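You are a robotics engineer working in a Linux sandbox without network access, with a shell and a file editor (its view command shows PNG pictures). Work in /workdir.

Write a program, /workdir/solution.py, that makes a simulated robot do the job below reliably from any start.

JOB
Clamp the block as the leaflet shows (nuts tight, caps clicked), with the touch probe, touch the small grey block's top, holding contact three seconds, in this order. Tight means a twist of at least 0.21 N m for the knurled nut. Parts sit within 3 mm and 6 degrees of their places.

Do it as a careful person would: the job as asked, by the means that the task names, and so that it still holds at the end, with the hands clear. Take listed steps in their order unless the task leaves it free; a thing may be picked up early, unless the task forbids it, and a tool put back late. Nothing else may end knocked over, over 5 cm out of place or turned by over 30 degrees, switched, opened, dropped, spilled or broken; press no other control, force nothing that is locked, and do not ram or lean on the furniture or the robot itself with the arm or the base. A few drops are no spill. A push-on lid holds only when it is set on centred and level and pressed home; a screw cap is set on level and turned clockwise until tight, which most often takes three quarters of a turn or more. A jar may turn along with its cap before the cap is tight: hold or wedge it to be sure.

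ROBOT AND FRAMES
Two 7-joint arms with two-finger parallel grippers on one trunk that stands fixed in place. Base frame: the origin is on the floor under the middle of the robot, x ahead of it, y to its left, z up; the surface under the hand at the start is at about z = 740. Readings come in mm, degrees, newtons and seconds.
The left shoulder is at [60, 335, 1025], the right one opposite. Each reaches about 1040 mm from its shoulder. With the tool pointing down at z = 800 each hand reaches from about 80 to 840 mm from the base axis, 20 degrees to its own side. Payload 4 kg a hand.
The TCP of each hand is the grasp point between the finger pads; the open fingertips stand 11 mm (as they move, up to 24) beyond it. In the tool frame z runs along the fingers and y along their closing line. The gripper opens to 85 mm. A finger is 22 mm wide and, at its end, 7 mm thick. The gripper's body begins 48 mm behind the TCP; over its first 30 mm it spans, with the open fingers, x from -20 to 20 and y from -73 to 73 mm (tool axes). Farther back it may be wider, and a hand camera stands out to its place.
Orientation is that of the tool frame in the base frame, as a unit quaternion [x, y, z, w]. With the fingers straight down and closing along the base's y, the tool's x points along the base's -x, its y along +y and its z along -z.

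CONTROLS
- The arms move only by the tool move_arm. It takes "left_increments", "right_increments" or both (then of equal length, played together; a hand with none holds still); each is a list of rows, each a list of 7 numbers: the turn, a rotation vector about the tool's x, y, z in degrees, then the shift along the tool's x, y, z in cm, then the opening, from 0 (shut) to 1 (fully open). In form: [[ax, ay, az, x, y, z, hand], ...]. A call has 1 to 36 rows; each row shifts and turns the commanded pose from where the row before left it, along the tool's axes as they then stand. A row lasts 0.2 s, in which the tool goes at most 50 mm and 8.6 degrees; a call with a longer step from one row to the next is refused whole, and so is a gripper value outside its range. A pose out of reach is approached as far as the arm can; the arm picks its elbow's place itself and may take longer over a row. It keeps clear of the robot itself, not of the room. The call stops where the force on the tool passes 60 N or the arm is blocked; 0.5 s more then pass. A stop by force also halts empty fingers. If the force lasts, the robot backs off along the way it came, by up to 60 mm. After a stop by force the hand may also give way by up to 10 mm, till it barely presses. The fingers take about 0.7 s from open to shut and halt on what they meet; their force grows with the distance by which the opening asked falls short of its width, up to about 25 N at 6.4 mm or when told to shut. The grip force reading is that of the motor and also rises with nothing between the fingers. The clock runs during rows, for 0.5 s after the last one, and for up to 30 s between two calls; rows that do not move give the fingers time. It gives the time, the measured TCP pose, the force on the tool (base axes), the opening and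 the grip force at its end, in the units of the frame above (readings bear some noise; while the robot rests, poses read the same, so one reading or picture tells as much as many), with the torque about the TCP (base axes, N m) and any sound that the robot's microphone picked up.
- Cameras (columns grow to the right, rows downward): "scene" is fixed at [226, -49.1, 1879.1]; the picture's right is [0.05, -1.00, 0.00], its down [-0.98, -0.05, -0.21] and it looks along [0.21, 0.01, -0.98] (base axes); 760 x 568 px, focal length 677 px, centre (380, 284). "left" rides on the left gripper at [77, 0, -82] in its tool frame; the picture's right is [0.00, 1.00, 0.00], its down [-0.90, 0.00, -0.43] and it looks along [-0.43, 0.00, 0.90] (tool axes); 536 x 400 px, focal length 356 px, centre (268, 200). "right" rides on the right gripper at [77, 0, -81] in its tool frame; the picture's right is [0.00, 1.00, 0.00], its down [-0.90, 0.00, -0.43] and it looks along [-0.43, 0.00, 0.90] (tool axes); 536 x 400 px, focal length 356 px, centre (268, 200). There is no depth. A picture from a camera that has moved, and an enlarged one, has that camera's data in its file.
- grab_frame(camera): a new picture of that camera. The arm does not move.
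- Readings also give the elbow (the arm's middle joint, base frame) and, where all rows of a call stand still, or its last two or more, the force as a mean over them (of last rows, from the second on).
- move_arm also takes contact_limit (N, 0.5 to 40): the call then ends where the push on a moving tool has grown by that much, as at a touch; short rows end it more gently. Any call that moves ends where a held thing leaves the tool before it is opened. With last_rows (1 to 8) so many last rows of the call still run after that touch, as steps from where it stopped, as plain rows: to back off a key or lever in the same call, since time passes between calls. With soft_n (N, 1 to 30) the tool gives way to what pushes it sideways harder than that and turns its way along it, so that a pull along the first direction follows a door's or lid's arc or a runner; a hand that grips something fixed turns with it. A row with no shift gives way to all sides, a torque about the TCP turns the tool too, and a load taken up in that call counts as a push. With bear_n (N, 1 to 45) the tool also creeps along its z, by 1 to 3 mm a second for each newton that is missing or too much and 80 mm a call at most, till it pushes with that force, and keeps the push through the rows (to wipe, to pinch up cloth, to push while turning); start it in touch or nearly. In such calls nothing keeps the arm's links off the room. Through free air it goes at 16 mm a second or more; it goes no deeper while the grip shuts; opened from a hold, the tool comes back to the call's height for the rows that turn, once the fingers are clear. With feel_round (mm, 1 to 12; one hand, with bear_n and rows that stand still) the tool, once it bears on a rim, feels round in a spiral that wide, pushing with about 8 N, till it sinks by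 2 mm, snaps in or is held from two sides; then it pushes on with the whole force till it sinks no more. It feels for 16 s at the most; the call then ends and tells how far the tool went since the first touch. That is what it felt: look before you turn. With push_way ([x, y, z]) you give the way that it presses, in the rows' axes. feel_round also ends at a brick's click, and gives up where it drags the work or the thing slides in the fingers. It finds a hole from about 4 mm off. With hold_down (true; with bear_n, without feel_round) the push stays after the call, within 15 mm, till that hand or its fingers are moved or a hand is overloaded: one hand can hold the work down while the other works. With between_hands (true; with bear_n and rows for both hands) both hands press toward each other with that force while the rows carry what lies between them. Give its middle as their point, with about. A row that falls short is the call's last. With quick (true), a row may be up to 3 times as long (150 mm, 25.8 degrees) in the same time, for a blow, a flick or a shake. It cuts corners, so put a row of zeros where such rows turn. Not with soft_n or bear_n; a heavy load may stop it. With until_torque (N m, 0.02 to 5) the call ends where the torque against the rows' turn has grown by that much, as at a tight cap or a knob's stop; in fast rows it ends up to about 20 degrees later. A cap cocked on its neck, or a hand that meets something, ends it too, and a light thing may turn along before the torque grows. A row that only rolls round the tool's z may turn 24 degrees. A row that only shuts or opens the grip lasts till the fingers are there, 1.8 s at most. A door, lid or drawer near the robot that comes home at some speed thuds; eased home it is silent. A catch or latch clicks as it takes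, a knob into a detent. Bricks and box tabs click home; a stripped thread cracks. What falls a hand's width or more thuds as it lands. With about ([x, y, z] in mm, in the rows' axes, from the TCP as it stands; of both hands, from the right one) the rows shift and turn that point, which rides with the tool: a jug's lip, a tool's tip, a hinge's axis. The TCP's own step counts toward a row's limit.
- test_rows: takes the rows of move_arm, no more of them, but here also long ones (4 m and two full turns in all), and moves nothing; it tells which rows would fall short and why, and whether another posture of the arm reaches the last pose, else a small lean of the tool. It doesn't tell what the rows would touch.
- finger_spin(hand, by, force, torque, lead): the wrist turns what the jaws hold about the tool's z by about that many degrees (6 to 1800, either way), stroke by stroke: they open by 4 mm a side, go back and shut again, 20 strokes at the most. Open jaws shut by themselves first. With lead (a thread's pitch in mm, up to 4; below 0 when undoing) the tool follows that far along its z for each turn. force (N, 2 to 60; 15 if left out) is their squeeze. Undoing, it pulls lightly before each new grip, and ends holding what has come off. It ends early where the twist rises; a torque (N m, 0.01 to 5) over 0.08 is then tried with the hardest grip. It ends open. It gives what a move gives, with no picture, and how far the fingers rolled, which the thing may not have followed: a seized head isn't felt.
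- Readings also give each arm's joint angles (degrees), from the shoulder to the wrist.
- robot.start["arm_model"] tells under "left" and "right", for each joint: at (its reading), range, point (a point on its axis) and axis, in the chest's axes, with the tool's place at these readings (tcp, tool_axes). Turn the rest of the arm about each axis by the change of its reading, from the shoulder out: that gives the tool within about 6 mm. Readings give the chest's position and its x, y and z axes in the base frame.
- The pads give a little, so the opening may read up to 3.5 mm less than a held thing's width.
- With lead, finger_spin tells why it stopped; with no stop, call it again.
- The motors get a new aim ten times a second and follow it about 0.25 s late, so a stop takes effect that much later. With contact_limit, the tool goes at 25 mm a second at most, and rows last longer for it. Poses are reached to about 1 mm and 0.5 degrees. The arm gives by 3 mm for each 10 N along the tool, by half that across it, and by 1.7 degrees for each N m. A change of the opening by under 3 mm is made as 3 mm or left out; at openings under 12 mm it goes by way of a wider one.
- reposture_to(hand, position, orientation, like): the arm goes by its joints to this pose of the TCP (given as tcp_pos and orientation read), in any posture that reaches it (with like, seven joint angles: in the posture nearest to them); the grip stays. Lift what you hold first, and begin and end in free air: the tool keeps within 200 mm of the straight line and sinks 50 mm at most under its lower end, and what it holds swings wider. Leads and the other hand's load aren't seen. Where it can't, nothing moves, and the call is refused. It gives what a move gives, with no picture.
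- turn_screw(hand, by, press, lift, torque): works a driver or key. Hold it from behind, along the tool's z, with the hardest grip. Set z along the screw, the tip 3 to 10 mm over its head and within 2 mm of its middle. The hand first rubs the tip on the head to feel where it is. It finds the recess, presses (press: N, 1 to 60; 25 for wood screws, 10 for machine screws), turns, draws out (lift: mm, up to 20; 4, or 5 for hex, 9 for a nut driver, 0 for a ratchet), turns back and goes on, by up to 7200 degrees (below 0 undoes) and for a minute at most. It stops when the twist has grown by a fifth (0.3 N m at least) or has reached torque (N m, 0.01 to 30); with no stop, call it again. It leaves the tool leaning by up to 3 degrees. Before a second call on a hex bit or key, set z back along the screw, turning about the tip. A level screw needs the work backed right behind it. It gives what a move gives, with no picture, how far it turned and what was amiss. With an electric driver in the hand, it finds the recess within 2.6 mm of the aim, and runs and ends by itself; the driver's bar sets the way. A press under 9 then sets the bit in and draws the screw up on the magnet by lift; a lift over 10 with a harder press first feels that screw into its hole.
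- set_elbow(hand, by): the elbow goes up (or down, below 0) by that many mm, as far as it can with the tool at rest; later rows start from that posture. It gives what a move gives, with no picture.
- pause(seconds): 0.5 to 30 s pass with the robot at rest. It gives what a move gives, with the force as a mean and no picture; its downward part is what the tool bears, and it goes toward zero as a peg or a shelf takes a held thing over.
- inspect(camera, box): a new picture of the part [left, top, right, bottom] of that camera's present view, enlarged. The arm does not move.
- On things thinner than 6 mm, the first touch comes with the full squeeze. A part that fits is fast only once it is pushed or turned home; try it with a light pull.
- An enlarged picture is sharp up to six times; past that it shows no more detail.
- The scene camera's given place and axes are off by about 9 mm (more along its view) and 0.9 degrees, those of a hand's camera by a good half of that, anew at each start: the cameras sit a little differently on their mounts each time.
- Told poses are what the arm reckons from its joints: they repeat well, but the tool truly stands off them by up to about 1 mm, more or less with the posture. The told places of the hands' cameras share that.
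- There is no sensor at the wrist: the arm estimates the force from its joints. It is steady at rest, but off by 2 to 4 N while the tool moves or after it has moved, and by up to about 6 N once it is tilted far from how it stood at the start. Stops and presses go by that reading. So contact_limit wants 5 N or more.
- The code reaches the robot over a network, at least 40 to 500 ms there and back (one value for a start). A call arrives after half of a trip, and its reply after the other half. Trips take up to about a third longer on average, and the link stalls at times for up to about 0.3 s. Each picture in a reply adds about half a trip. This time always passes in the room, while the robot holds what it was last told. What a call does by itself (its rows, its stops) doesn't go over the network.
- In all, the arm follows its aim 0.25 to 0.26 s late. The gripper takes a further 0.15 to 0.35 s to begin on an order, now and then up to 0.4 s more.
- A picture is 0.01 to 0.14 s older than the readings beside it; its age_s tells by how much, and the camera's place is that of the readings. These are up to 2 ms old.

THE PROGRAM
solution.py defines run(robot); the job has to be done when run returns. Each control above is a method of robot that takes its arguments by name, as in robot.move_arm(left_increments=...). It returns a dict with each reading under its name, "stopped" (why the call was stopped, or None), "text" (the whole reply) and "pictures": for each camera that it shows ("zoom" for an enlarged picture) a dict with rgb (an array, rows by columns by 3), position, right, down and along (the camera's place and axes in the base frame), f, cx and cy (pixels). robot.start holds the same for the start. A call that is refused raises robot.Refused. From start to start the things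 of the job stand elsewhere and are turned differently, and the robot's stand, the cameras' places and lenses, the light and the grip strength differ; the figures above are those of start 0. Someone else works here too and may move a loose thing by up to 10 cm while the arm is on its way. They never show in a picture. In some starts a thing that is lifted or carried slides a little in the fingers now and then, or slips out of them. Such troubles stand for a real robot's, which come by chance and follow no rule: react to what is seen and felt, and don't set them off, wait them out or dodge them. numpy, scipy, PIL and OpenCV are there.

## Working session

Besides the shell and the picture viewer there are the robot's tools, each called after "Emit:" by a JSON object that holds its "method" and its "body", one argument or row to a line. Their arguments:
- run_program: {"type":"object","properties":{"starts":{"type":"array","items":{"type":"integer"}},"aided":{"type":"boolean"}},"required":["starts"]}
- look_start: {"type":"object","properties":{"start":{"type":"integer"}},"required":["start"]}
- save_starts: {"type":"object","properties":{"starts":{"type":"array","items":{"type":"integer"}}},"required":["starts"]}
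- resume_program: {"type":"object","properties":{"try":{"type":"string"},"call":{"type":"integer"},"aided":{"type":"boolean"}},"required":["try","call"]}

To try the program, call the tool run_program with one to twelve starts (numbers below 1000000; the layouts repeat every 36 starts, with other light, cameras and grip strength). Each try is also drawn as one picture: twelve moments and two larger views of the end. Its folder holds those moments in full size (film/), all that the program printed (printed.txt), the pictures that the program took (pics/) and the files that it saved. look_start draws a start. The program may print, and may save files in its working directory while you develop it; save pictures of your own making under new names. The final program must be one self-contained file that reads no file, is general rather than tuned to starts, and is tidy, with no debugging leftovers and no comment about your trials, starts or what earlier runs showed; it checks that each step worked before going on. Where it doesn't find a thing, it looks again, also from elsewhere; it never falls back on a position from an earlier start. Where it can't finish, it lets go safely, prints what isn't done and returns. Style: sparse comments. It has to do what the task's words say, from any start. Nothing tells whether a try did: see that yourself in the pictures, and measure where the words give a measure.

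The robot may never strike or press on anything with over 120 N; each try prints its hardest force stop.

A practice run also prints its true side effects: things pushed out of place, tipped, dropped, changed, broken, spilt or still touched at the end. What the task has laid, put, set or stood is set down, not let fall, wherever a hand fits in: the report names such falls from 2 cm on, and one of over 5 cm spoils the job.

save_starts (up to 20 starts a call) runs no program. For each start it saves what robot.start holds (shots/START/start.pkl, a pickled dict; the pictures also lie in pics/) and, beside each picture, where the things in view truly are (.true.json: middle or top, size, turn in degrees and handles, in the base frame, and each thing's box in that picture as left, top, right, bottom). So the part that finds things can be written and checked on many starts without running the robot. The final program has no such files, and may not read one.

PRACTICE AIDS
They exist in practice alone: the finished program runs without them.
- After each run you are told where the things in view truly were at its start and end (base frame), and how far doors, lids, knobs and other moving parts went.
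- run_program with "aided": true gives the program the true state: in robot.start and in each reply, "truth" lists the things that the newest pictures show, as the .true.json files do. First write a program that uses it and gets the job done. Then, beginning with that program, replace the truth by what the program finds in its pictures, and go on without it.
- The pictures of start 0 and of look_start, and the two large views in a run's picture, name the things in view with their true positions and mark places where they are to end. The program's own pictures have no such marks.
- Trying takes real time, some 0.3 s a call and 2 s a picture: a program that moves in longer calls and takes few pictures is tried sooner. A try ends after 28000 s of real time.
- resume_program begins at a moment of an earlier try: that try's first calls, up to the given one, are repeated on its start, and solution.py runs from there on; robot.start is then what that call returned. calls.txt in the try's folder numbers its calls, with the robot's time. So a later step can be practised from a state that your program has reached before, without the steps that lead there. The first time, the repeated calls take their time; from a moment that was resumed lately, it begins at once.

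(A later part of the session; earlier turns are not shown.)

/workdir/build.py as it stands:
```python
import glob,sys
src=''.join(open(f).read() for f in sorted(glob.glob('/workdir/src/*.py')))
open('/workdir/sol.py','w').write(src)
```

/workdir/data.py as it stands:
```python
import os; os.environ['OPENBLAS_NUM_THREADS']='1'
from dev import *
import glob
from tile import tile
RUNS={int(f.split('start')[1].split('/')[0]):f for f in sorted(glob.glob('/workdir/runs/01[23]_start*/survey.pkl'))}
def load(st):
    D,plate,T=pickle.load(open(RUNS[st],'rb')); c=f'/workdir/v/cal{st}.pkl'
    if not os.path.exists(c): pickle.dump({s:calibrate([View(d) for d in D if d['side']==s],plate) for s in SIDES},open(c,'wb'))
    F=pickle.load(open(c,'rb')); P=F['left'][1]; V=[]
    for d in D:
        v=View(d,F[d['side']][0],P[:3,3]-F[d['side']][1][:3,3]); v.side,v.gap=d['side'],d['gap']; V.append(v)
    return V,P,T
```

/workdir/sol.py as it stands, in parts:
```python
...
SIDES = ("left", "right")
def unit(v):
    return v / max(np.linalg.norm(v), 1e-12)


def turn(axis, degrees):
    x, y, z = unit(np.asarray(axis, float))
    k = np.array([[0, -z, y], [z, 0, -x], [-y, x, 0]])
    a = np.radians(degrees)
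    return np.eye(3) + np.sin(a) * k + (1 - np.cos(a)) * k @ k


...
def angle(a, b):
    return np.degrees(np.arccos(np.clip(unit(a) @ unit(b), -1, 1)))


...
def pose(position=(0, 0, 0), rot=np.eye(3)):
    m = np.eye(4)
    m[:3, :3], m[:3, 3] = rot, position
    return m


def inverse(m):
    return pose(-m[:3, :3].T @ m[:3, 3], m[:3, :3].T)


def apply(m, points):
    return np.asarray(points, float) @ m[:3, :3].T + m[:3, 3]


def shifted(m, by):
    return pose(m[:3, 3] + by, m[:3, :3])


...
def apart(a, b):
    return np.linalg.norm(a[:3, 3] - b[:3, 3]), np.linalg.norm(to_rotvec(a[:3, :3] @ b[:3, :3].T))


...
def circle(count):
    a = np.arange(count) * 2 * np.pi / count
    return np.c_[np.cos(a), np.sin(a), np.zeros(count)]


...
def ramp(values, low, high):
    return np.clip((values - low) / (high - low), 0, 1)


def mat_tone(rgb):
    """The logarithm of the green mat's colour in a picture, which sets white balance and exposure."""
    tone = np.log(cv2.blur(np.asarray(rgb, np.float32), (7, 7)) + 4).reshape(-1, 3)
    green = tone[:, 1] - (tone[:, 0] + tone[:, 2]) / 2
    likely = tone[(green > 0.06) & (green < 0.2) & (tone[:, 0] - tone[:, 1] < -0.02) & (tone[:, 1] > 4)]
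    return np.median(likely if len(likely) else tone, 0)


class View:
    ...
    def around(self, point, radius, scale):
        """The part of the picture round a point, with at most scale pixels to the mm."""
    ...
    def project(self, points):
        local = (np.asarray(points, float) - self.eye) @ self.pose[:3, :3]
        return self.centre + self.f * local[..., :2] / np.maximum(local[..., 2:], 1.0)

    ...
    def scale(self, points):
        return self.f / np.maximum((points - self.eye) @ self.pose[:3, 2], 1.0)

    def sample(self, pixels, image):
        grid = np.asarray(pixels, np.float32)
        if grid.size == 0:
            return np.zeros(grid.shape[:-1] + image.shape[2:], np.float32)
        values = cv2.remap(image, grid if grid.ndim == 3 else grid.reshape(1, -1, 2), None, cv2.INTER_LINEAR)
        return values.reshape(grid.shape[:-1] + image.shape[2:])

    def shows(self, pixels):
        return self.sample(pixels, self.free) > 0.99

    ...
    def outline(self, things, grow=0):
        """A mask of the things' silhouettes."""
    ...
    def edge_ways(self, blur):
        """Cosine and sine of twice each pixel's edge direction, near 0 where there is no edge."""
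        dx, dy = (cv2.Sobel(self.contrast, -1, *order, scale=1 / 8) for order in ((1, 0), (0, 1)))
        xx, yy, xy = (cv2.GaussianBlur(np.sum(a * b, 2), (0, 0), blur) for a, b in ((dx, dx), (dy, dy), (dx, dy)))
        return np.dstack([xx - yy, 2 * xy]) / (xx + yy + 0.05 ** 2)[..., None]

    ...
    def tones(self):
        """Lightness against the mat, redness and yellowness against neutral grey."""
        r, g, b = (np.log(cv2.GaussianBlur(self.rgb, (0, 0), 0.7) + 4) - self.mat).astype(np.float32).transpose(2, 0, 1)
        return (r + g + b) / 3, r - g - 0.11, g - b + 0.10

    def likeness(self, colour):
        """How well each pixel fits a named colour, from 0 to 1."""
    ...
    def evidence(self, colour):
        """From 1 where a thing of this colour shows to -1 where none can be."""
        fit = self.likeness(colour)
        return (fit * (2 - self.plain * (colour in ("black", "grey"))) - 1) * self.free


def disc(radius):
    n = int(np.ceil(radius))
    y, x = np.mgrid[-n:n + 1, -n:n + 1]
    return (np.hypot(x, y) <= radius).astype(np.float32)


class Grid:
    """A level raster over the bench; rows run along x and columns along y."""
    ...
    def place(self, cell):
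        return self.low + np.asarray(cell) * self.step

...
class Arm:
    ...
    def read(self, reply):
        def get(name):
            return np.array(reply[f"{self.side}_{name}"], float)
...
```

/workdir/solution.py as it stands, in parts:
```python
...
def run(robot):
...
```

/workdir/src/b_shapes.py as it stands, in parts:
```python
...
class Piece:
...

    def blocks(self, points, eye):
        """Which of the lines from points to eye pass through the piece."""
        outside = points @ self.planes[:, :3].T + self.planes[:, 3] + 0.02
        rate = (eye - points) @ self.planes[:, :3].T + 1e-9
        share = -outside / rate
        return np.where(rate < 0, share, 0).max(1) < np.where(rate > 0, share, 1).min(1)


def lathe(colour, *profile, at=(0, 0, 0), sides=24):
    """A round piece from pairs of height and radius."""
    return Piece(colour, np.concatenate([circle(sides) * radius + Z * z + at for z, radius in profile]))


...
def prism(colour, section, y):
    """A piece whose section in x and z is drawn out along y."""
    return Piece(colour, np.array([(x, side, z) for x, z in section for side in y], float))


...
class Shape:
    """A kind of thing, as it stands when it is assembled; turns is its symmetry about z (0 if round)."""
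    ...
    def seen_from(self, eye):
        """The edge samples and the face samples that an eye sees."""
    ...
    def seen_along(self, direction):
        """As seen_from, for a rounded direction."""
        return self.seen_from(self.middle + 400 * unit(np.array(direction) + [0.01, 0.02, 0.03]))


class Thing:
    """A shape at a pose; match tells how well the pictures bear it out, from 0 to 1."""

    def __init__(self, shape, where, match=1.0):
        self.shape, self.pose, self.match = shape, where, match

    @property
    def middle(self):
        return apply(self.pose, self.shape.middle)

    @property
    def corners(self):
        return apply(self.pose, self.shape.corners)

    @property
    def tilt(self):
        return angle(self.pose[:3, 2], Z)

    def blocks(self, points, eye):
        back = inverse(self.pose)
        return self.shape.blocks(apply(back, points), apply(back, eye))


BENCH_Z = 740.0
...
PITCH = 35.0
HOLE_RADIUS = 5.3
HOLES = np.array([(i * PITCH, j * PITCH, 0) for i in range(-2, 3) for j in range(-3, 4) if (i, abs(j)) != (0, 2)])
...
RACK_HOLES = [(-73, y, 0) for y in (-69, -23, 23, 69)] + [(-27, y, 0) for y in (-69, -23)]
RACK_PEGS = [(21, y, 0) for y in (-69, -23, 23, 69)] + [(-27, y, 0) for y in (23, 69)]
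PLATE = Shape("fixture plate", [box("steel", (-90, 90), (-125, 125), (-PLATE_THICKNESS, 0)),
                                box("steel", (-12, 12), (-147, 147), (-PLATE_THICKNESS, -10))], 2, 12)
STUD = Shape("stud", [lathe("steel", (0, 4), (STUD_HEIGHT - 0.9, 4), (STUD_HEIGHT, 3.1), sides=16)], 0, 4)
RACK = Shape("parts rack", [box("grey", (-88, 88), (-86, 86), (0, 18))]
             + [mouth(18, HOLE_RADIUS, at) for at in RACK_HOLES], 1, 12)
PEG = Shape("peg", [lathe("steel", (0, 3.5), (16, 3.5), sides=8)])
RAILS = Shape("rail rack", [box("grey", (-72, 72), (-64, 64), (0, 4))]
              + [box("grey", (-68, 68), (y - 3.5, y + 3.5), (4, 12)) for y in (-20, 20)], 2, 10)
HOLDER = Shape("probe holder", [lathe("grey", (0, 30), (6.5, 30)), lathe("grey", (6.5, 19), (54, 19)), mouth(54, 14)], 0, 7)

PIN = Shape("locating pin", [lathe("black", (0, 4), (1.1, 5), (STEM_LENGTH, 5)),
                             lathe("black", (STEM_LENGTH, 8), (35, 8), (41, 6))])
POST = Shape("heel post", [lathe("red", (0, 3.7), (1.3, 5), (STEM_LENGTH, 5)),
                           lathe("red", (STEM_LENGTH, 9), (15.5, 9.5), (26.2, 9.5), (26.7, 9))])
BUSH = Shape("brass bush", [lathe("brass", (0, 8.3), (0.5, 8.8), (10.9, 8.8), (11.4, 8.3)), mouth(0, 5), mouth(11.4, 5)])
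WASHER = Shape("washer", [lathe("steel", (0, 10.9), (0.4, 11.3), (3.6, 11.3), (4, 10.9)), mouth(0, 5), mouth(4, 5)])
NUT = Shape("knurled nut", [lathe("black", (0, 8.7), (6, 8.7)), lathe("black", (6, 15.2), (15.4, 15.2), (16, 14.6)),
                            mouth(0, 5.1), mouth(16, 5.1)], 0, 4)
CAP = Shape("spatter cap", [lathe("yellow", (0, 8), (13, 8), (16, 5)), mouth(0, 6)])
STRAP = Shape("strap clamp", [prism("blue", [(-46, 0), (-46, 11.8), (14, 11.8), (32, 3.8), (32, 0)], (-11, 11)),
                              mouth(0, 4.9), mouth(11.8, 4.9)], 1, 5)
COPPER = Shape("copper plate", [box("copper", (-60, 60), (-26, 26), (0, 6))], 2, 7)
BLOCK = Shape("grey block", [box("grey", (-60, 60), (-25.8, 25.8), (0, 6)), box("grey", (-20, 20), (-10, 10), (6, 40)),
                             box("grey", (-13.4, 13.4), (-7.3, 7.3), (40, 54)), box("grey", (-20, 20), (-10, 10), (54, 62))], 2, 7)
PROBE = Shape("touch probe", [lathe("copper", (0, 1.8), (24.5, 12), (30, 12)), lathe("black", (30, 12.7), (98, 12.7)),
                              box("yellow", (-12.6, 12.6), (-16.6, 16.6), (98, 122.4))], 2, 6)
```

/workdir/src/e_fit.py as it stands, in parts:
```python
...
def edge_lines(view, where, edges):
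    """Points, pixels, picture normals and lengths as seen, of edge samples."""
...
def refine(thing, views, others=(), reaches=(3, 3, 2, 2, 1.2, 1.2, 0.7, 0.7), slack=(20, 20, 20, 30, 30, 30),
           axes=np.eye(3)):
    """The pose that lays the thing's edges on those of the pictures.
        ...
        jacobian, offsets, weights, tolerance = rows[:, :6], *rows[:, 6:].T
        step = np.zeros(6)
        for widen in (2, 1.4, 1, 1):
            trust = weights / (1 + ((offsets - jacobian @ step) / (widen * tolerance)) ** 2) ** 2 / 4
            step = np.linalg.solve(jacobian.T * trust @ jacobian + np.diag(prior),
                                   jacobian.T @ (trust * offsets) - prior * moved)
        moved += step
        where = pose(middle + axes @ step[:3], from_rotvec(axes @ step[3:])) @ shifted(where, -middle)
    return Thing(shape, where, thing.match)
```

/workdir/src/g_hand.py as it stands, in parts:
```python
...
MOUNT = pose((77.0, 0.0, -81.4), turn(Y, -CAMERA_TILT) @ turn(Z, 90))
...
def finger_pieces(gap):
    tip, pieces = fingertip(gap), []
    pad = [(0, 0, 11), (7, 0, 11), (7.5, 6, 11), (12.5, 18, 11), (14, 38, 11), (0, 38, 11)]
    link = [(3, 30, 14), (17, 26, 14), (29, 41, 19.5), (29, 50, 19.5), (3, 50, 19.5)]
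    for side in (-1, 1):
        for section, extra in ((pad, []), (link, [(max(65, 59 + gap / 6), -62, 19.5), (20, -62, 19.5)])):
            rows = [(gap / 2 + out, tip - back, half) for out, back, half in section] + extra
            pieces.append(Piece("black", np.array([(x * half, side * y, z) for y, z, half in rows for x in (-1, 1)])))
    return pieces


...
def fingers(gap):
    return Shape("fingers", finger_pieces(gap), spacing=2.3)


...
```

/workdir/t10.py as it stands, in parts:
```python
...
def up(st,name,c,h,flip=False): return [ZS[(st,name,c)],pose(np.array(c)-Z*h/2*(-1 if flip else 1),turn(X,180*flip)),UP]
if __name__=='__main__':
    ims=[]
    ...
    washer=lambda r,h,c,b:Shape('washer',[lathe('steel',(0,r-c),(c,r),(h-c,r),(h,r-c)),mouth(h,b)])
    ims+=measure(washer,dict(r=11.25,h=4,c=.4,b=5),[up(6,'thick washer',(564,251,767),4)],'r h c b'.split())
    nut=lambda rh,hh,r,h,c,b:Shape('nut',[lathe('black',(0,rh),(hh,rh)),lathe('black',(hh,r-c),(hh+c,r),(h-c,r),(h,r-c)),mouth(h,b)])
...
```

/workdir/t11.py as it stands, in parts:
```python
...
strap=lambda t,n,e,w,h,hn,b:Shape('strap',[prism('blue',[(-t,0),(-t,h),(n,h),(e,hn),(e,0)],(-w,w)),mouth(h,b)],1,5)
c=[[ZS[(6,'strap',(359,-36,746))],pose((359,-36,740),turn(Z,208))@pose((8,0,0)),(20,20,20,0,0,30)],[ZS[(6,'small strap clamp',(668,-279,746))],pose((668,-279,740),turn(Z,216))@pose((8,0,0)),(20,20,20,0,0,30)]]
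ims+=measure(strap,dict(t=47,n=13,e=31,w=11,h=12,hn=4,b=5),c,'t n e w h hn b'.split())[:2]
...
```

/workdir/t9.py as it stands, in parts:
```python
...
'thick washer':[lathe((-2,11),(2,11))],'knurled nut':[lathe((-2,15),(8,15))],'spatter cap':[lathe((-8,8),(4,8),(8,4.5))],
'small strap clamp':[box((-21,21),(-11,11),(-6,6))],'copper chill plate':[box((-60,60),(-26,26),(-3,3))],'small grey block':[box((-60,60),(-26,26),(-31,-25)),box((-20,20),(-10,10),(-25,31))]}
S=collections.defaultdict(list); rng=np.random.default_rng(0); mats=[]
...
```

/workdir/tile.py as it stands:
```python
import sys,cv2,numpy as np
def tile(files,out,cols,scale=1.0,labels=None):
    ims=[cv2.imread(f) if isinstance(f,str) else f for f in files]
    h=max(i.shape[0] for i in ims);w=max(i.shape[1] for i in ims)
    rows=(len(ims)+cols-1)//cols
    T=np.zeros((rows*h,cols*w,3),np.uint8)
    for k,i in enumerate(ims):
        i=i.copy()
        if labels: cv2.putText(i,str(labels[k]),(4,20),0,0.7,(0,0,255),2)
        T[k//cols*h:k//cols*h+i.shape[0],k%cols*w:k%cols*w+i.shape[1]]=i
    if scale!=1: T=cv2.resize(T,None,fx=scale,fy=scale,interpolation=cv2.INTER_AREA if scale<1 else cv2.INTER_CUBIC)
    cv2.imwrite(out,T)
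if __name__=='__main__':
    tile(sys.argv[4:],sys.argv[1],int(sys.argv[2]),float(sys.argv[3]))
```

View /workdir/v/a.png

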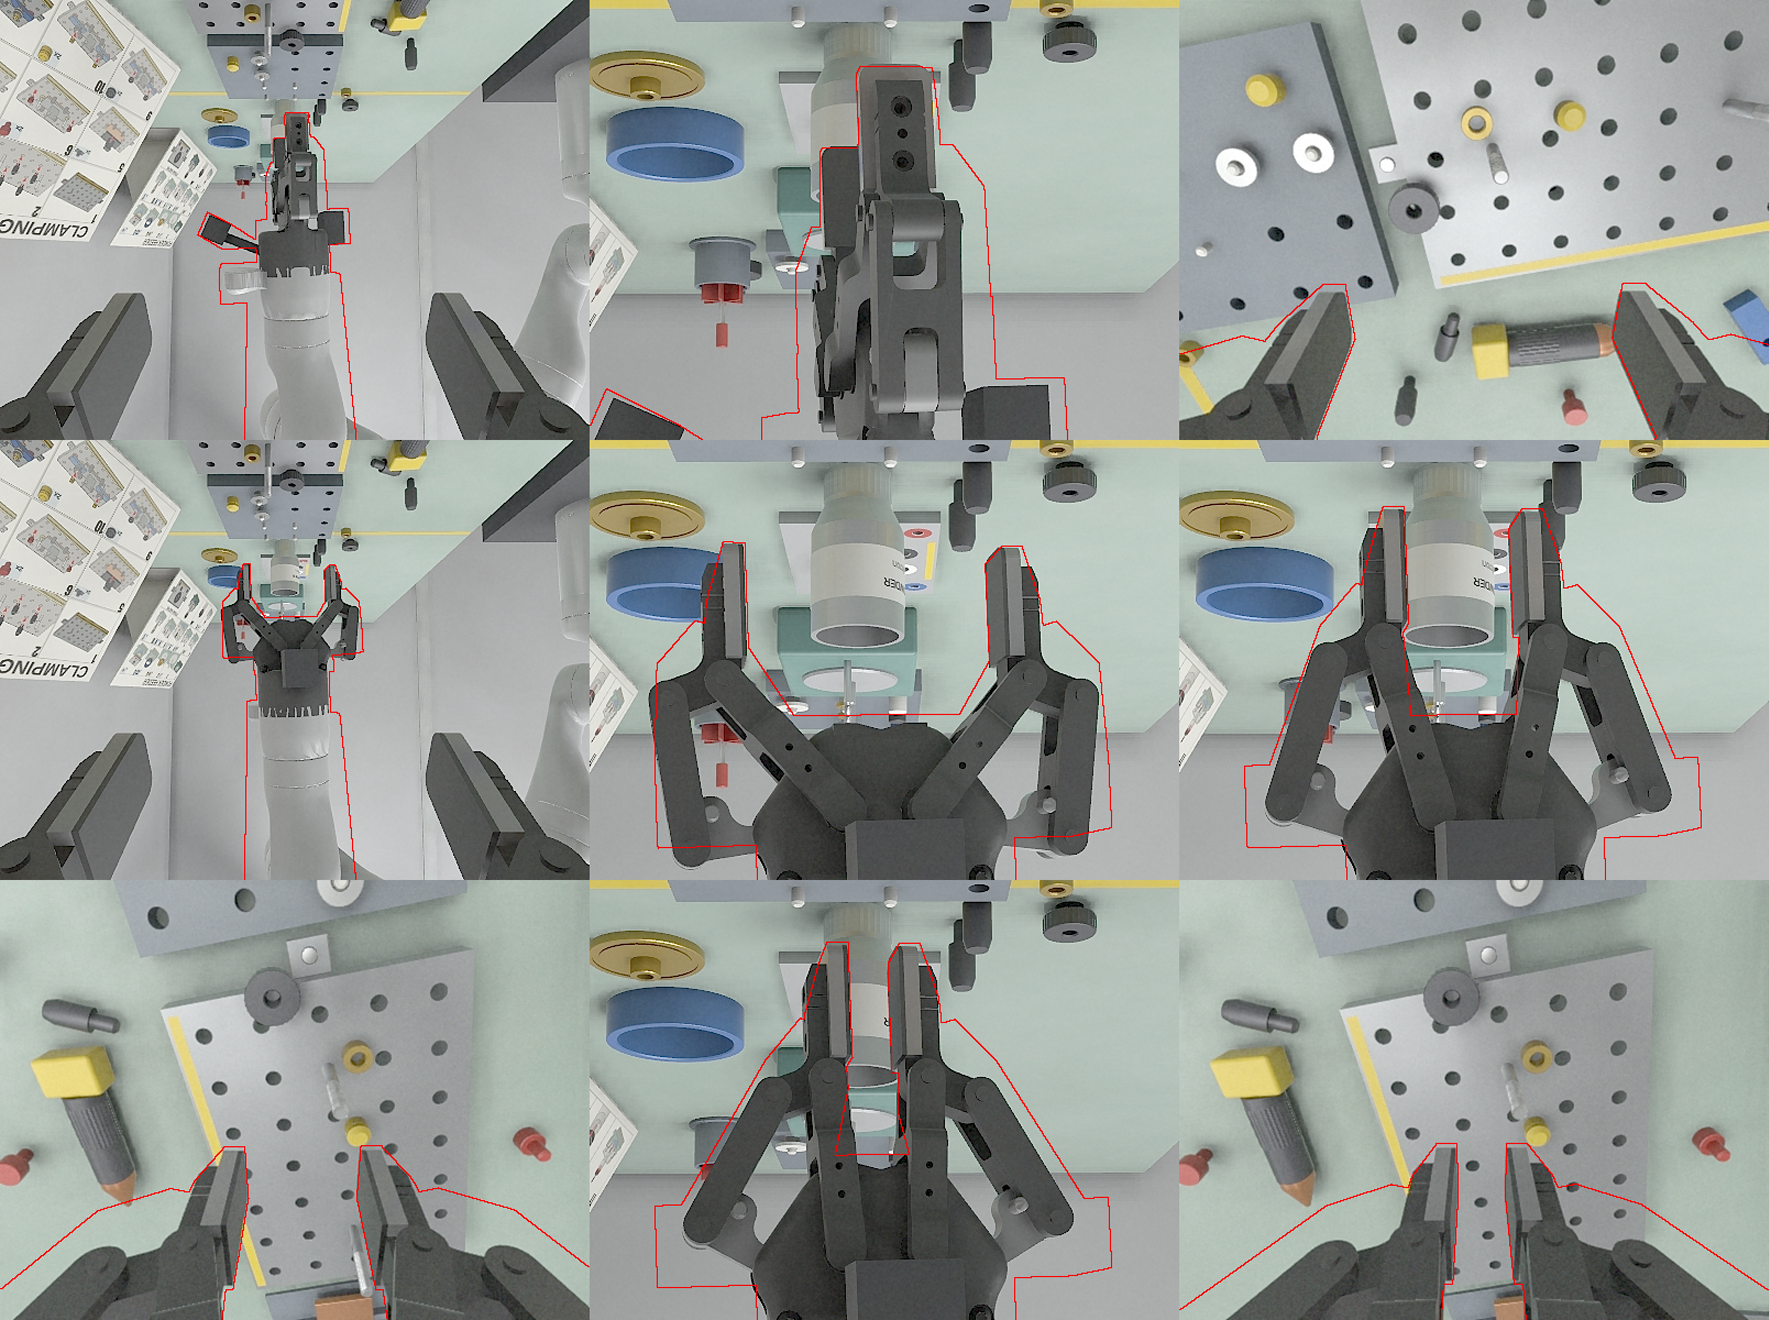

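```bash
cd /workdir; python3 - <<'E'
s=open('/workdir/src/g_hand.py').read()
s=s.replace("pad = [(0, 0, 11), (7, 0, 11), (7.5, 6, 11), (12.5, 18, 11), (14, 38, 11), (0, 38, 11)]","pad = [(0, 0, 11), (7, 0, 11), (11, 7, 11), (13.5, 24, 11), (14, 38, 11), (0, 38, 11)]")
s=s.replace("link = [(3, 30, 14), (17, 26, 14), (29, 41, 19.5), (29, 50, 19.5), (3, 50, 19.5)]","link = [(0, 37, 14), (15, 36, 14), (28, 43, 19.5), (33, 52, 19.5), (0, 50, 19.5)]")
open('/workdir/src/g_hand.py','w').write(s)
E
cat >> src/e_fit.py <<'E'


class Witness:
    """One picture's evidence for a shape near a point."""

    def __init__(self, view, shape, point, reach):
        self.view = view = view.around(point, shape.radius + reach, min(1.6, 55 / shape.radius))
        self.shape = shape
        self.colours = [view.evidence(colour) for colour in shape.colours]
        self.edges = {blur: np.dstack([view.edge_ways(blur), np.ones_like(view.free)]) * view.free[..., None]
                      for blur in (0.7, 1.5)}

    def weigh(self, where, moves, blur):
        """Evidence in mm of edge and the most there could be, for the shape at where shifted by each move."""
        view, shape = self.view, self.shape
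        middle = apply(where, shape.middle)
        sight = unit(view.eye - middle) @ where[:3, :3]
        edges, faces = shape.seen_along(tuple(np.round(sight * 8))) if blur > 1 else shape.seen_from(
            apply(inverse(where), view.eye))
        shifts = (view.project(middle + moves) - view.project(middle))[:, None]
        _, pixels, normals, lengths = edge_lines(view, where, edges)
        ways = np.c_[normals[:, 0] ** 2 - normals[:, 1] ** 2, 2 * normals.prod(1), np.full(len(edges), -0.3)]
        found = view.sample(pixels + shifts, self.edges[blur])
        score = found.reshape(len(moves), -1) @ (ways * lengths[:, None]).ravel()
        most = 0.7 * found[..., 2] @ lengths
        areas = np.maximum(faces[:, 3:6] @ sight, 0) * (1.3 * shape.spacing) ** 2 / shape.radius * 1.5
        pixels = view.project(apply(where, faces[:, :3]))
        for index, image in enumerate(self.colours):
            own = faces[:, 6] == index
            score += view.sample(pixels[own] + shifts, image) @ areas[own]
        return score, most + view.sample(pixels + shifts, view.free) @ areas


def best_views(views, point, radius, count):
    """The views that show most of the place round point, from ways as different as can be."""
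    rim = point + radius * np.r_[circle(8), [[0, 0, 0]] * 4]
    worth = {view: view.shows(view.project(rim)).mean() * min(view.scale(point), 2) ** 0.5 for view in views}
    chosen = []
    while len(chosen) < count and worth and max(worth.values()) > 0.1:
        chosen.append(max(worth, key=worth.get))
        del worth[chosen[-1]]
        for view in worth:
            worth[view] *= min(1, 0.3 + angle(view.eye - point, chosen[-1].eye - point) / 30)
    return chosen


def judge(thing, witnesses):
    """The thing with its match, and the evidence for it in mm of edge per picture."""
    score, most = np.sum([witness.weigh(thing.pose, np.zeros((1, 3)), 0.7) for witness in witnesses], 0)[:, 0]
    thing.match = score / (most + thing.shape.radius)
    thing.score = score / len(witnesses)
    return thing


def search(shape, views, point, attitudes, spread=(4, 4, 4), step=2.0, tries=3, slack=(20, 20, 20, 30, 30, 30)):
    """The best fit of the shape with its middle near point, starting from each of the attitudes."""
    witnesses = [Witness(view, shape, point, max(spread) + 4) for view in views]
    moves = np.array(list(itertools.product(*[np.arange(-(r // step), r // step + 1) * step for r in spread])))
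    rated = []
    for rot in attitudes:
        where = pose(point - rot @ shape.middle, rot)
        score = sum(witness.weigh(where, moves, 1.5)[0] for witness in witnesses)
        rated.append((score.max(), shifted(where, moves[score.argmax()])))
    rated.sort(key=lambda entry: -entry[0])
    fits = []
    while rated and len(fits) < max(tries, 1):
        where = rated[0][1]
        rated = [entry for entry in rated if turned(shape, entry[1], where) > 32]
        thing = Thing(shape, where)
        if tries:
            thing = refine(thing, [w.view for w in witnesses], reaches=np.array([2, 1.5, 1, 1, 0.6]) * step, slack=slack)
        fits.append(judge(thing, witnesses))
    return max(fits, key=lambda thing: thing.score)


def turned(shape, one, other):
    """The angle between two poses of a shape, its symmetries aside."""
    if shape.turns == 0:
        between = angle(one[:3, 2], other[:3, 2])
        return min(between, 180 - between) if shape in (BUSH, WASHER) else between
    return min(apart(one @ pose(rot=turn(Z, 360 * k / shape.turns)), other)[1] for k in range(shape.turns))


@lru_cache(maxsize=None)
def attitudes(shape):
    """Rotations from which a fit finds any way that the shape may lie."""
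    if shape is PROBE:
        return [turn(Z, yaw) @ turn(Y, 90 + pitch) @ turn(Z, roll)
                for yaw in range(0, 360, 12) for pitch in (0, -15, 15) for roll in (0, 90)]
    if shape.turns:
        leans = [np.eye(3)] + [turn(axis, 13 * way) for axis in (X, Y) for way in (-1, 1)] * (shape in (BLOCK, STRAP))
        return [turn(Z, yaw) @ lean for yaw in range(0, 360 // shape.turns, 10) for lean in leans]
    rings = [(0, 1), (25, 8), (48, 14), (72, 20), (90, 24), (110, 16), (132, 12), (155, 8), (180, 1)]
    rings = rings[:{HOLDER: 1, BUSH: 5, WASHER: 3}.get(shape)]
    return [turn(Z, 360 * k / count) @ turn(Y, tilt) for tilt, count in rings for k in range(count)]
E
python3 - <<'E'
s=open('/workdir/src/b_shapes.py').read()
s=s.replace('''    """A shape at a pose; match tells how well the pictures bear it out, from 0 to 1."""

    def __init__(self, shape, where, match=1.0):
        self.shape, self.pose, self.match = shape, where, match
''','''    """A shape at a pose; match (up to 1) and score tell how well the pictures bear it out."""

    def __init__(self, shape, where):
        self.shape, self.pose, self.match, self.score = shape, where, 1.0, 0.0
''')
open('/workdir/src/b_shapes.py','w').write(s)
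s=open('/workdir/src/e_fit.py').read()
s=s.replace("return Thing(shape, where, thing.match)","return Thing(shape, where)")
open('/workdir/src/e_fit.py','w').write(s)
E
cat > src/i_bench.py <<'E'


# ---------------------------------------------------------------- what is on the bench

STOCK = {COPPER: 1, PROBE: 1, BLOCK: 1, STRAP: 2, WASHER: 2, POST: 2, BUSH: 2, CAP: 2, NUT: 2, PIN: 4}
BOARD_LEAN = 30.0
BOARD_HEIGHT = 270.0


def vote(views, images, grid, z):
    """The mean of the images over the views that see each cell at height z."""
    total = sum(view.level(image * view.free, grid, z) for view, image in zip(views, images))
    return total / (sum(view.level(view.free, grid, z) for view in views) + 0.3)


def peaks(image, radius, count, least):
    rows, columns = np.nonzero((image >= cv2.dilate(image, disc(radius).astype(np.uint8))) & (image > least))
    order = np.argsort(-image[rows, columns])[:count]
    return list(zip(rows[order], columns[order]))


def lowest(shape, rot):
    return ((shape.corners - shape.middle) @ rot[2]).min()


class Bench:
    """The fixture plate, the furniture and the parts, as the pictures show them."""

    def __init__(self, plate, views):
        self.plate = plate
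        centre = plate[:2, 3]
        self.area = Grid((max(centre[0] - 340, 240), centre[1] - 440), centre + (330, 450), 3.0)
        self.furniture = [Thing(PLATE, plate)] + [Thing(STUD, plate @ pose((0, 2 * PITCH * way, 0))) for way in (1, -1)]
        self.parts = []
        self.boards = self.find_boards(views)
        for view in views:
            view.free[view.outline(self.boards, 2)] = 0
        self.find_furniture(views)
        for view in views:
            self.mark_furniture(view)

    def find_boards(self, views):
        """The leaning boards behind the plate, from where their paper begins."""
        grid = Grid(self.plate[:2, 3] + (100, -700), self.plate[:2, 3] + (420, 750), 3.0)
        paper = vote(views, [view.likeness("paper") for view in views], grid, BENCH_Z) > 0.5
        paper = cv2.morphologyEx(paper.astype(np.uint8), cv2.MORPH_CLOSE, disc(5).astype(np.uint8))
        labels, count = ndimage.label(cv2.morphologyEx(paper, cv2.MORPH_OPEN, disc(3).astype(np.uint8)))
        boards = []
        for label in range(1, count + 1):
            mask = labels == label
            columns = np.nonzero(mask.any(0))[0]
            if mask.sum() * grid.step ** 2 < 4000:
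                continue
            front = grid.place(np.c_[mask.argmax(0)[columns], columns])
            lines = [np.polyfit(front[[i, j], 1], front[[i, j], 0], 1)
                     for i in range(0, len(front), 4) for j in range(i + 8, len(front), 4)]
            near = max((np.abs(np.polyval(line, front[:, 1]) - front[:, 0]) < 3.5 for line in lines if abs(line[0]) < 0.4),
                       key=np.sum, default=np.ones(len(front), bool))
            line, ends = np.polyfit(front[near, 1], front[near, 0], 1), front[near, 1][[0, -1]]
            where = pose((np.polyval(line, ends.mean()), ends.mean(), BENCH_Z), turn(Z, -np.degrees(np.arctan(line[0]))))
            depth, half = BOARD_HEIGHT * np.tan(np.radians(BOARD_LEAN)), (ends[1] - ends[0]) / 2 + 8
            side = [(-2, 0), (depth, BOARD_HEIGHT), (depth + 60, BOARD_HEIGHT), (depth + 60, 0)]
            boards.append(Thing(Shape("board", [prism("paper", side, (-half, half))]), where))
        return boards

    def find_furniture(self, views):
        """The two racks and the probe's holder, each by its size among the grey things beside the plate."""
        taken = [view.outline(self.furniture, 2) for view in views]
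        for shape, size in ((RACK, (176, 172)), (RAILS, (144, 128)), (HOLDER, (50, 50))):
            images = [view.likeness("grey") * ~mask for view, mask in zip(views, taken)]
            grey = vote(views, images, self.area, BENCH_Z + 8)
            cells = np.round(np.array(size[::-1]) / self.area.step).astype(int)
            fill = 1.6 * cv2.blur(grey, cells) - cv2.blur(grey, cells + 12)
            fits = []
            for cell in peaks(fill, 8, 4, 0.1):
                point = np.r_[self.area.place(cell), BENCH_Z + shape.middle[2]]
                turns = [self.plate[:3, :3] @ turn(Z, 90 * k) for k in range(4 // shape.turns if shape.turns else 1)]
                chosen = best_views(views, point, 0.6 * shape.radius, 5)
                if chosen:
                    thing = search(shape, chosen, point, turns, (21, 21, 0), 3.0, 1, (20, 20, 0, 0, 0, 10))
                    fits.append(judge(refine(thing, chosen, slack=(20, 20, 0, 0, 0, 10)),
                                      [Witness(view, shape, thing.middle, 5) for view in chosen]))
            thing = max(fits, key=lambda fit: fit.score, default=None)
            if thing and thing.match > 0.3:
                self.furniture.append(thing)
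                taken = [mask | view.outline([thing], 2) for view, mask in zip(views, taken)]
                if shape is RACK:
                    self.furniture += [Thing(PEG, thing.pose @ pose(np.add(at, 18 * Z))) for at in RACK_PEGS]

    def mark_furniture(self, view):
        hole = Shape("hole", [lathe("black", (-0.1, HOLE_RADIUS), (0, HOLE_RADIUS), sides=12)])
        holes = [self.plate @ pose(at) for at in HOLES]
        holes += [rack.pose @ pose(np.add(at, 18 * Z)) for rack in self.furniture if rack.shape is RACK for at in RACK_HOLES]
        holders = [thing for thing in self.furniture if thing.shape is HOLDER]
        view.plain = np.maximum(view.outline(self.furniture, 1) * ramp(view.tones[0], -0.55, -0.35),
                                view.outline([Thing(hole, where) for where in holes] + holders, 1)).astype(np.float32)

    def blobs(self, shape, views, grid):
        """Places where the shape's main colour shows in a patch of about its size, the likeliest first."""
        colour = shape.colours[-1]
        images = [np.maximum(view.evidence(colour), 0) for view in views]
        if colour == "steel":
            images = [image * ~view.outline(self.furniture[:1], 2) for view, image in zip(views, images)]
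        size = {COPPER: 14, BLOCK: 14, STRAP: 6, PROBE: 7, NUT: 6}.get(shape, 3.5) / grid.step
        heights = BENCH_Z + np.array([7, 13, 20, 27, 34] + [48] * (shape is PROBE))
        votes = [vote(views, images, grid, z) for z in heights]
        worth = np.array([cv2.GaussianBlur(v, (0, 0), size) - 0.6 * cv2.GaussianBlur(v, (0, 0), 3 * size) for v in votes])
        return [np.r_[grid.place(cell), heights[worth[:, cell[0], cell[1]].argmax()]]
                for cell in peaks(worth.max(0), max(2 * size, 3), 60 if shape.turns == 0 else 8, 0.08)]

    def fit(self, shape, views, point, thorough=True):
        """The best fit of the shape to the blob at point."""
        chosen = best_views(views, point, min(shape.radius, 30), 4 if thorough else 3)
        if not chosen:
            return None
        if shape.turns == 0:
            ways = attitudes(shape)
            return search(shape, chosen, point, ways if thorough else ways[:1], (4, 4, 6), 2.0, 3 * thorough)
        if shape is PROBE:
            fits = [search(shape, chosen, point - 49 * ways[0][:, 2], ways, (6, 6, 9), 3.0, 0)
                    for ways in np.reshape(attitudes(shape), (-1, 6, 3, 3))]
            rough = max(fits, key=lambda thing: thing.score)
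        else:
            point = np.r_[point[:2], point[2] + shape.middle[2] - 3] if shape is BLOCK else point
            spread = {STRAP: (28, 28, 4), BLOCK: (28, 28, 8), COPPER: (24, 24, 4)}[shape]
            level = [rot for rot in attitudes(shape) if rot[2, 2] > 0.999]
            rough = search(shape, chosen, point, level, spread, 4.0, 0)
        if not thorough:
            return rough
        ways = [rot for rot in attitudes(shape)
                if angle(rot[:, 2], rough.pose[:3, 2]) < 25 and (shape is PROBE or abs(rot[:, 0] @ rough.pose[:3, 0]) > 0.95)]
        return search(shape, best_views(views, rough.middle, 30, 5), rough.middle, ways, (6, 6, 8), 2.0, 3)

    def candidates(self, shape, views, grid, count):
        points = self.blobs(shape, views, grid)
        rough = [self.fit(shape, views, point, thorough=False) for point in points]
        ranked = sorted((i for i, thing in enumerate(rough) if thing), key=lambda i: -rough[i].score)
        chosen = set(ranked[:count + 1]) | set(range(min(len(points), count + 3) if shape.turns == 0 else 0))
        return [thing for thing in (self.fit(shape, views, points[i]) for i in chosen) if thing]

    def recognise(self, views, wanted, grid=None):
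        """Finds up to the wanted number of each shape; what it finds is struck from the views."""
        found = []
        for family in ((COPPER,), (PROBE,), (BLOCK,), (STRAP,), (WASHER, POST, BUSH, CAP, NUT, PIN)):
            fits = [thing for shape in family if wanted.get(shape)
                    for thing in self.candidates(shape, views, grid or self.area, wanted[shape])]
            new = []
            for thing in sorted(fits, key=lambda thing: -thing.score):
                room = sum(other.shape is thing.shape for other in new) < wanted[thing.shape]
                if thing.match > 0.15 and room and not any(overlap(thing, other) for other in new):
                    new.append(thing)
            for view in views:
                view.free[view.outline(new, 1)] = 0
            found += new
        return found


def overlap(one, other):
    """Whether two things take up the same room."""
    for a, b in ((one, other), (other, one)):
        points = apply(inverse(b.pose) @ a.pose, 0.8 * a.shape.faces[:, :3] + 0.2 * a.shape.middle)
        if np.mean(b.shape.distance(points) < -1) > 0.08:
            return True
    return False
E
python3 - <<'E'
s=open('/workdir/src/b_shapes.py').read()
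s=s.replace('''    def blocks(self, points, eye):
        return np.any([piece''','''    def distance(self, points):
        """About how far points are outside the shape; below 0 inside."""
        return np.min([(points @ piece.planes[:, :3].T + piece.planes[:, 3]).max(1) for piece in self.solids], 0)

    def blocks(self, points, eye):
        return np.any([piece''')
open('/workdir/src/b_shapes.py','w').write(s)
s=open('/workdir/data.py').read()
s=s.replace("v.side,v.gap=d['side'],d['gap']; V.append(v)","v.side,v.gap=d['side'],d['gap']; V.append(v)\n        v.free[v.outline([Thing(fingers(round(v.gap)),v.told@inverse(MOUNT))],3)]=0\n    for s in SIDES:\n        m=np.median([mat_tone(v.rgb) for v in V if v.side==s],0)\n        for v in V:\n            if v.side==s: v.mat=m")
open('/workdir/data.py','w').write(s)
E
python3 build.py
cat > t14.py <<'E'
from data import *
import sys
NAME={'locating pin':PIN,'heel post':POST,'brass bush':BUSH,'thick washer':WASHER,'knurled nut':NUT,'spatter cap':CAP,'small strap clamp':STRAP,'copper chill plate':COPPER,'small grey block':BLOCK}
def mosaic(V,P,things,step=1.0):
    g=Grid(P[:2,3]-(320,440),P[:2,3]+(330,460),step); pts=g.points(750); best=np.zeros(g.shape); im=np.zeros(g.shape+(3,),np.float32)
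    for v in V:
        d=pts-v.eye; w=v.level(v.free0,g,750)*(-d[...,2]/np.linalg.norm(d,axis=2))**4; m=w>best; best[m]=w[m]; im[m]=v.level(v.rgb,g,750)[m]
    im=np.ascontiguousarray(im[::-1,::-1,::-1].astype(np.uint8))
    for t in things:
        for p in t.shape.solids:
            c=np.array(g.shape)-1-g.cell(apply(t.pose,p.corners)); cv2.polylines(im,[cv2.convexHull(np.round(c[:,::-1]*8).astype(np.int32))],True,(255,0,255) if t.match>.4 else (0,0,255),1,cv2.LINE_AA,3)
        c=(np.array(g.shape)-1-g.cell(t.middle))[::-1].astype(int)
        if t.shape in STOCK: cv2.putText(im,'%s %d'%(t.shape.name.split()[-1][:4],100*t.match),(c[0]+10,c[1]-10),0,.5,(0,0,0),1,cv2.LINE_AA)
    return im
def one(st,show=True):
    V,P,T=load(st)
    for v in V: v.free0=v.free.copy()
    t0=time.process_time(); B=Bench(P,V); t1=time.process_time(); F=B.recognise(V,STOCK); t2=time.process_time()
    out='%d: furn %s boards %d (%.1fs, %.1fs) '%(st,[(t.shape.name[:5],(t.pose[:2,3]-P[:2,3]).round().astype(int).tolist(),round(float(t.match),2)) for t in B.furniture if t.shape in(RACK,RAILS,HOLDER)],len(B.boards),t1-t0,t2-t1) if show else '%d: %.0fs'%(st,t2-t0)
    seen=set()
    for t in T:
        k=(t['name'],tuple(t['centre']))
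        if t['name'] not in NAME or k in seen: continue
        seen.add(k); c=[f for f in F if f.shape is NAME[t['name']]]
        if not c: out+=' MISSING '+t['name']; continue
        f=min(c,key=lambda f:np.linalg.norm(f.middle-t['centre'])); e=f.middle-t['centre']; dt=f.tilt-t['tilt']
        if f.shape is BUSH: dt=min(abs(dt),abs(180-f.tilt-t['tilt']))
        if np.linalg.norm(e)>3.5 or abs(dt)>12: out+='\n    BAD %s %s tilt %d: err %s tilt %d m%.2f'%(t['name'],t['centre'],t['tilt'],e.round(),f.tilt,f.match)
    out+='\n    low: %s n=%d'%([(f.shape.name,round(float(f.match),2),round(f.tilt)) for f in F if f.match<.45],len(F))
    pickle.dump([(f.shape.name,f.pose,f.match) for f in F],open(f'v/found{st}.pkl','wb'))
    cv2.imwrite(f'v/m{st}.png',mosaic(V,P,B.furniture+B.boards+F)); return out
if __name__=='__main__':
    from multiprocessing import Pool
    sts=[int(a) for a in sys.argv[1:]] or list(RUNS)
    cv2.setNumThreads(1)
    with Pool(2) as p:
        for o in p.starmap(one,[(s,len(sts)<5) for s in sts]): print(o)
    tile([f'v/m{s}.png' for s in sts[:4]],'v/a.png',2)
E
time python3 t14.py 0 8 19 32
```

```text
0: furn [('parts', [-3, 240], 0.62), ('rail ', [-18, -218], 0.31), ('probe', [-45, -320], 0.71)] boards 3 (5.5s, 84.5s) 
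    BAD brass bush [417.0, 284.0, 746.0] tilt 180: err [-2. -0.  0.] tilt 18 m0.77
    BAD knurled nut [689.0, -63.0, 748.0] tilt 0: err [ 1. -0. -0.] tilt 27 m0.62
    BAD spatter cap [542.0, 35.0, 766.0] tilt 0: err [-39.  -7.   0.] tilt 2 m0.67
    low: [('grey block', 0.43, 3), ('spatter cap', 0.43, 74)] n=19
8: furn [('parts', [-3, 240], 0.58), ('probe', [-45, -320], 0.71)] boards 3 (5.3s, 82.3s) 
    BAD brass bush [583.0, 338.0, 746.0] tilt 0: err [  43. -202.   18.] tilt 0 m0.82
    BAD spatter cap [501.0, 56.0, 748.0] tilt 0: err [-22. 152.   1.] tilt 2 m0.72
    low: [('grey block', 0.39, 0)] n=19
19: furn [('parts', [-3, 240], 0.63), ('probe', [-45, -320], 0.6)] boards 3 (5.0s, 75.1s)  MISSING small grey block
    BAD heel post [713.0, 184.0, 753.0] tilt 0: err [ 4.  4. -1.] tilt 21 m0.65
    low: [('knurled nut', 0.32, 91), ('spatter cap', 0.4, 96), ('spatter cap', 0.36, 72)] n=17
32: furn [('parts', [-3, 240], 0.63), ('rail ', [-18, -218], 0.31), ('probe', [-45, -320], 0.63)] boards 3 (4.8s, 77.1s) 
    BAD locating pin [690.0, 363.0, 760.0] tilt 0: err [ 0. -1.  9.] tilt 178 m0.49
    low: [('grey block', 0.35, 0), ('locating pin', 0.37, 2)] n=19
real	3m5.392s
user	5m34.489s
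sys	0m13.879s
```

View /workdir/v/a.png

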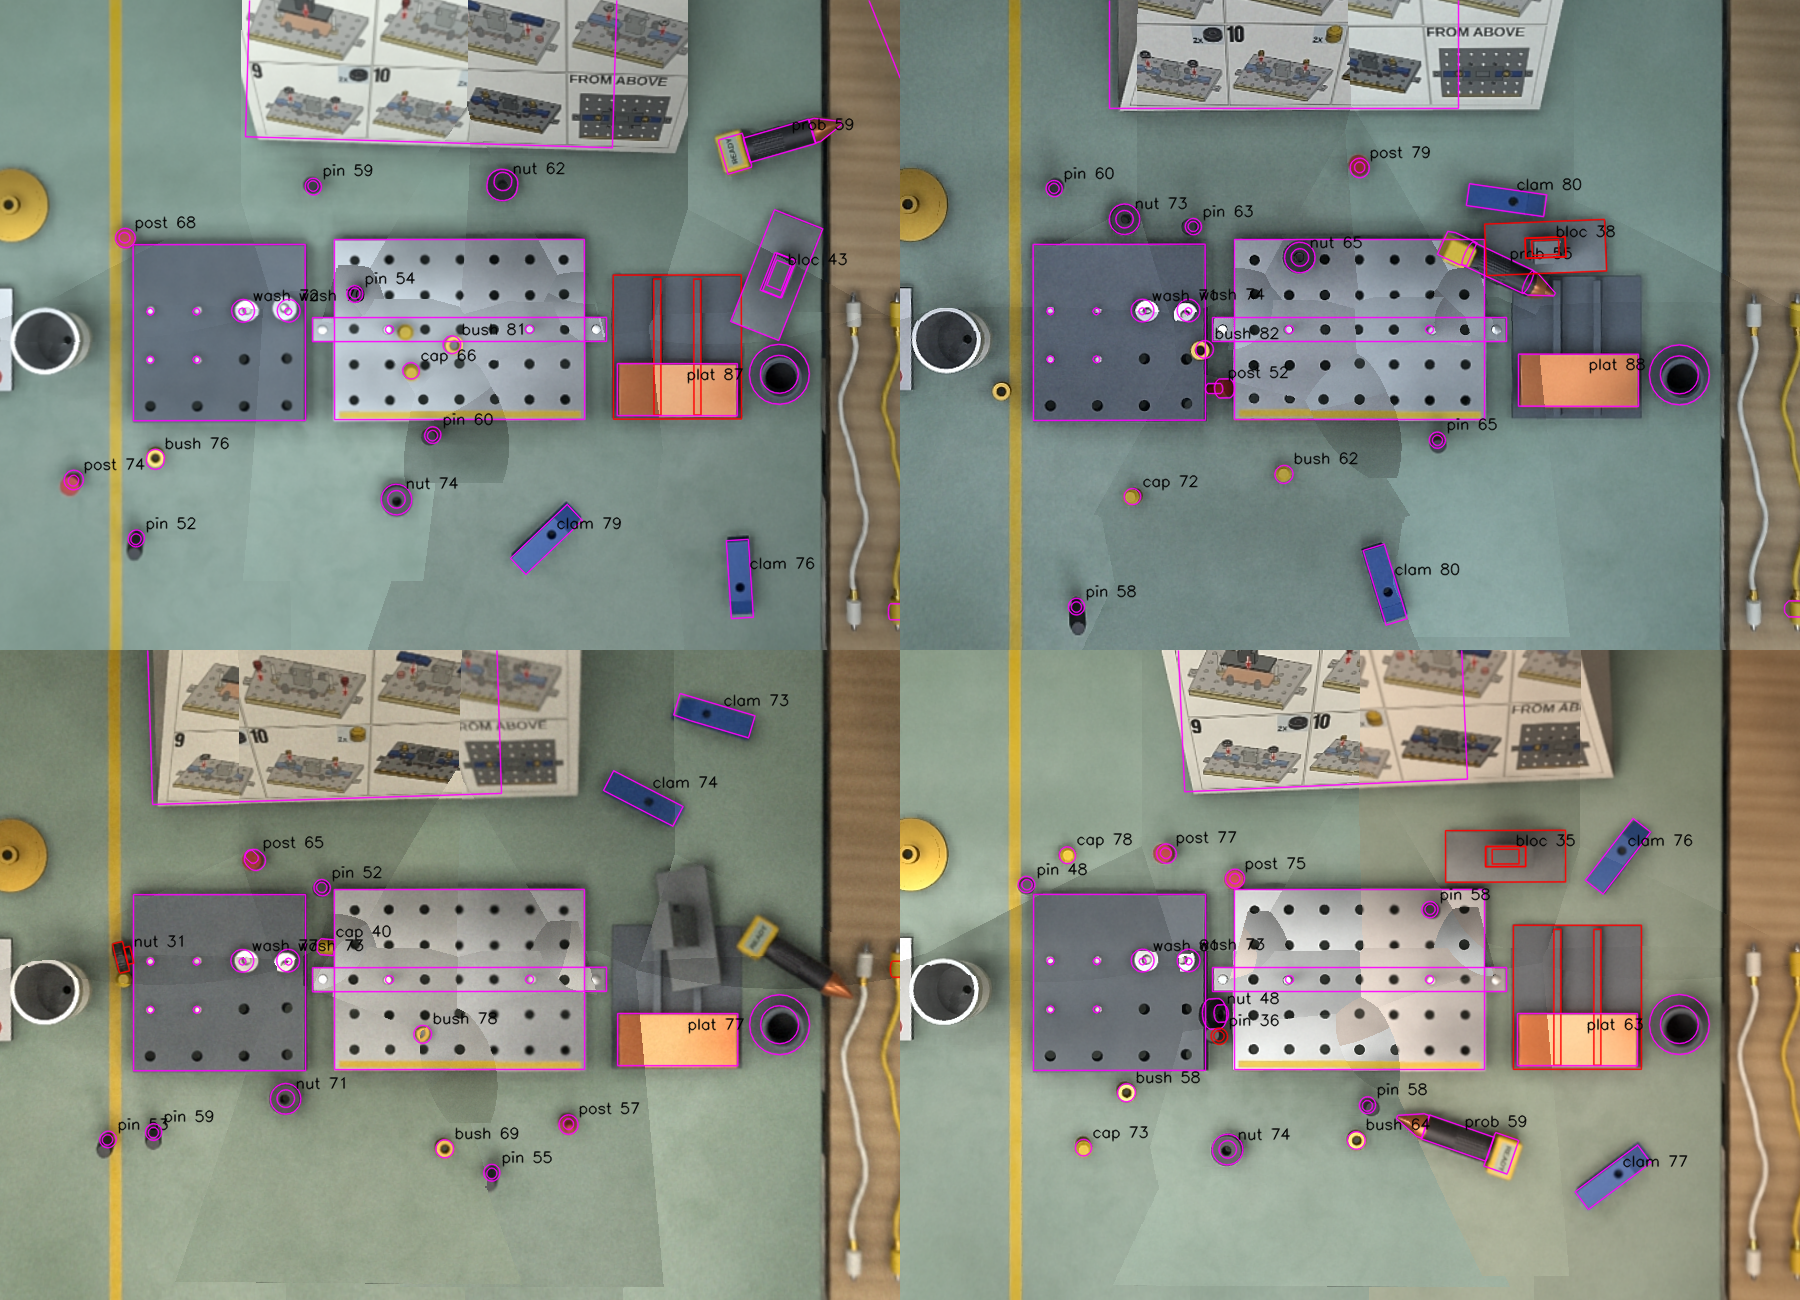

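```bash
cd /workdir; git add -A >/dev/null; git commit -qm "vision core" ; cat > t15.py <<'E'
from t14 import *
import cProfile,pstats
cv2.setNumThreads(1)
cProfile.run('one(int(sys.argv[1]))','v/prof'); pstats.Stats('v/prof').sort_stats('cumtime').print_stats(32)
E
python3 t15.py 0 | cut -c1-130 | tail -36
```

```text
   ncalls  tottime  percall  cumtime  percall filename:lineno(function)
        1    0.000    0.000   83.736   83.736 {built-in method builtins.exec}
        1    0.007    0.007   83.736   83.736 <string>:1(<module>)
        1    0.003    0.003   83.729   83.729 /workdir/t14.py:15(one)
        1    0.014    0.014   76.797   76.797 /workdir/sol.py:1097(recognise)
       10    0.003    0.000   76.675    7.668 /workdir/sol.py:1090(candidates)
      667    0.236    0.000   72.334    0.108 /workdir/sol.py:672(search)
      356    0.053    0.000   71.866    0.202 /workdir/sol.py:1067(fit)
    23327   24.002    0.001   49.185    0.002 /workdir/sol.py:630(weigh)
     6086    0.268    0.000   49.081    0.008 {built-in method builtins.sum}
    26833    0.238    0.000   46.496    0.002 /workdir/sol.py:679(<genexpr>)
       56    0.000    0.000   37.473    0.669 /workdir/sol.py:1095(<genexpr>)
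     2126    0.529    0.000   16.276    0.008 /workdir/sol.py:623(__init__)
    97819    0.535    0.000   13.626    0.000 /workdir/sol.py:346(sample)
    97817   10.982    0.000   10.982    0.000 {remap}
     4252    0.721    0.000    8.932    0.002 /workdir/sol.py:384(edge_ways)
   190379    7.113    0.000    7.113    0.000 {method 'reduce' of 'numpy.ufunc' objects}
    17008    0.600    0.000    6.652    0.000 /workdir/sol.py:387(<genexpr>)
      150    0.503    0.003    6.241    0.042 /workdir/sol.py:587(refine)
     4304    1.862    0.000    6.200    0.001 /workdir/sol.py:396(likeness)
     8652    1.221    0.000    6.178    0.001 /workdir/sol.py:194(seen_from)
     4216    0.357    0.000    6.024    0.001 /workdir/sol.py:421(evidence)
       10    0.317    0.032    4.806    0.481 /workdir/sol.py:1054(blobs)
        1    0.004    0.004    4.520    4.520 /workdir/sol.py:985(__init__)
        1    0.028    0.028    3.804    3.804 /workdir/sol.py:1022(find_furniture)
     8492    0.081    0.000    3.759    0.000 /workdir/sol.py:191(blocks)
    25242    2.339    0.000    3.406    0.000 /workdir/sol.py:138(blocks)
    26474    1.033    0.000    3.302    0.000 /workdir/sol.py:551(edge_lines)
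      759    0.030    0.000    2.982    0.004 /workdir/sol.py:664(judge)
   138872    2.833    0.000    2.887    0.000 /workdir/sol.py:331(project)
     2464    0.093    0.000    2.715    0.001 /workdir/sol.py:356(level)

bash: git: command not found
bash: git: command not found
```

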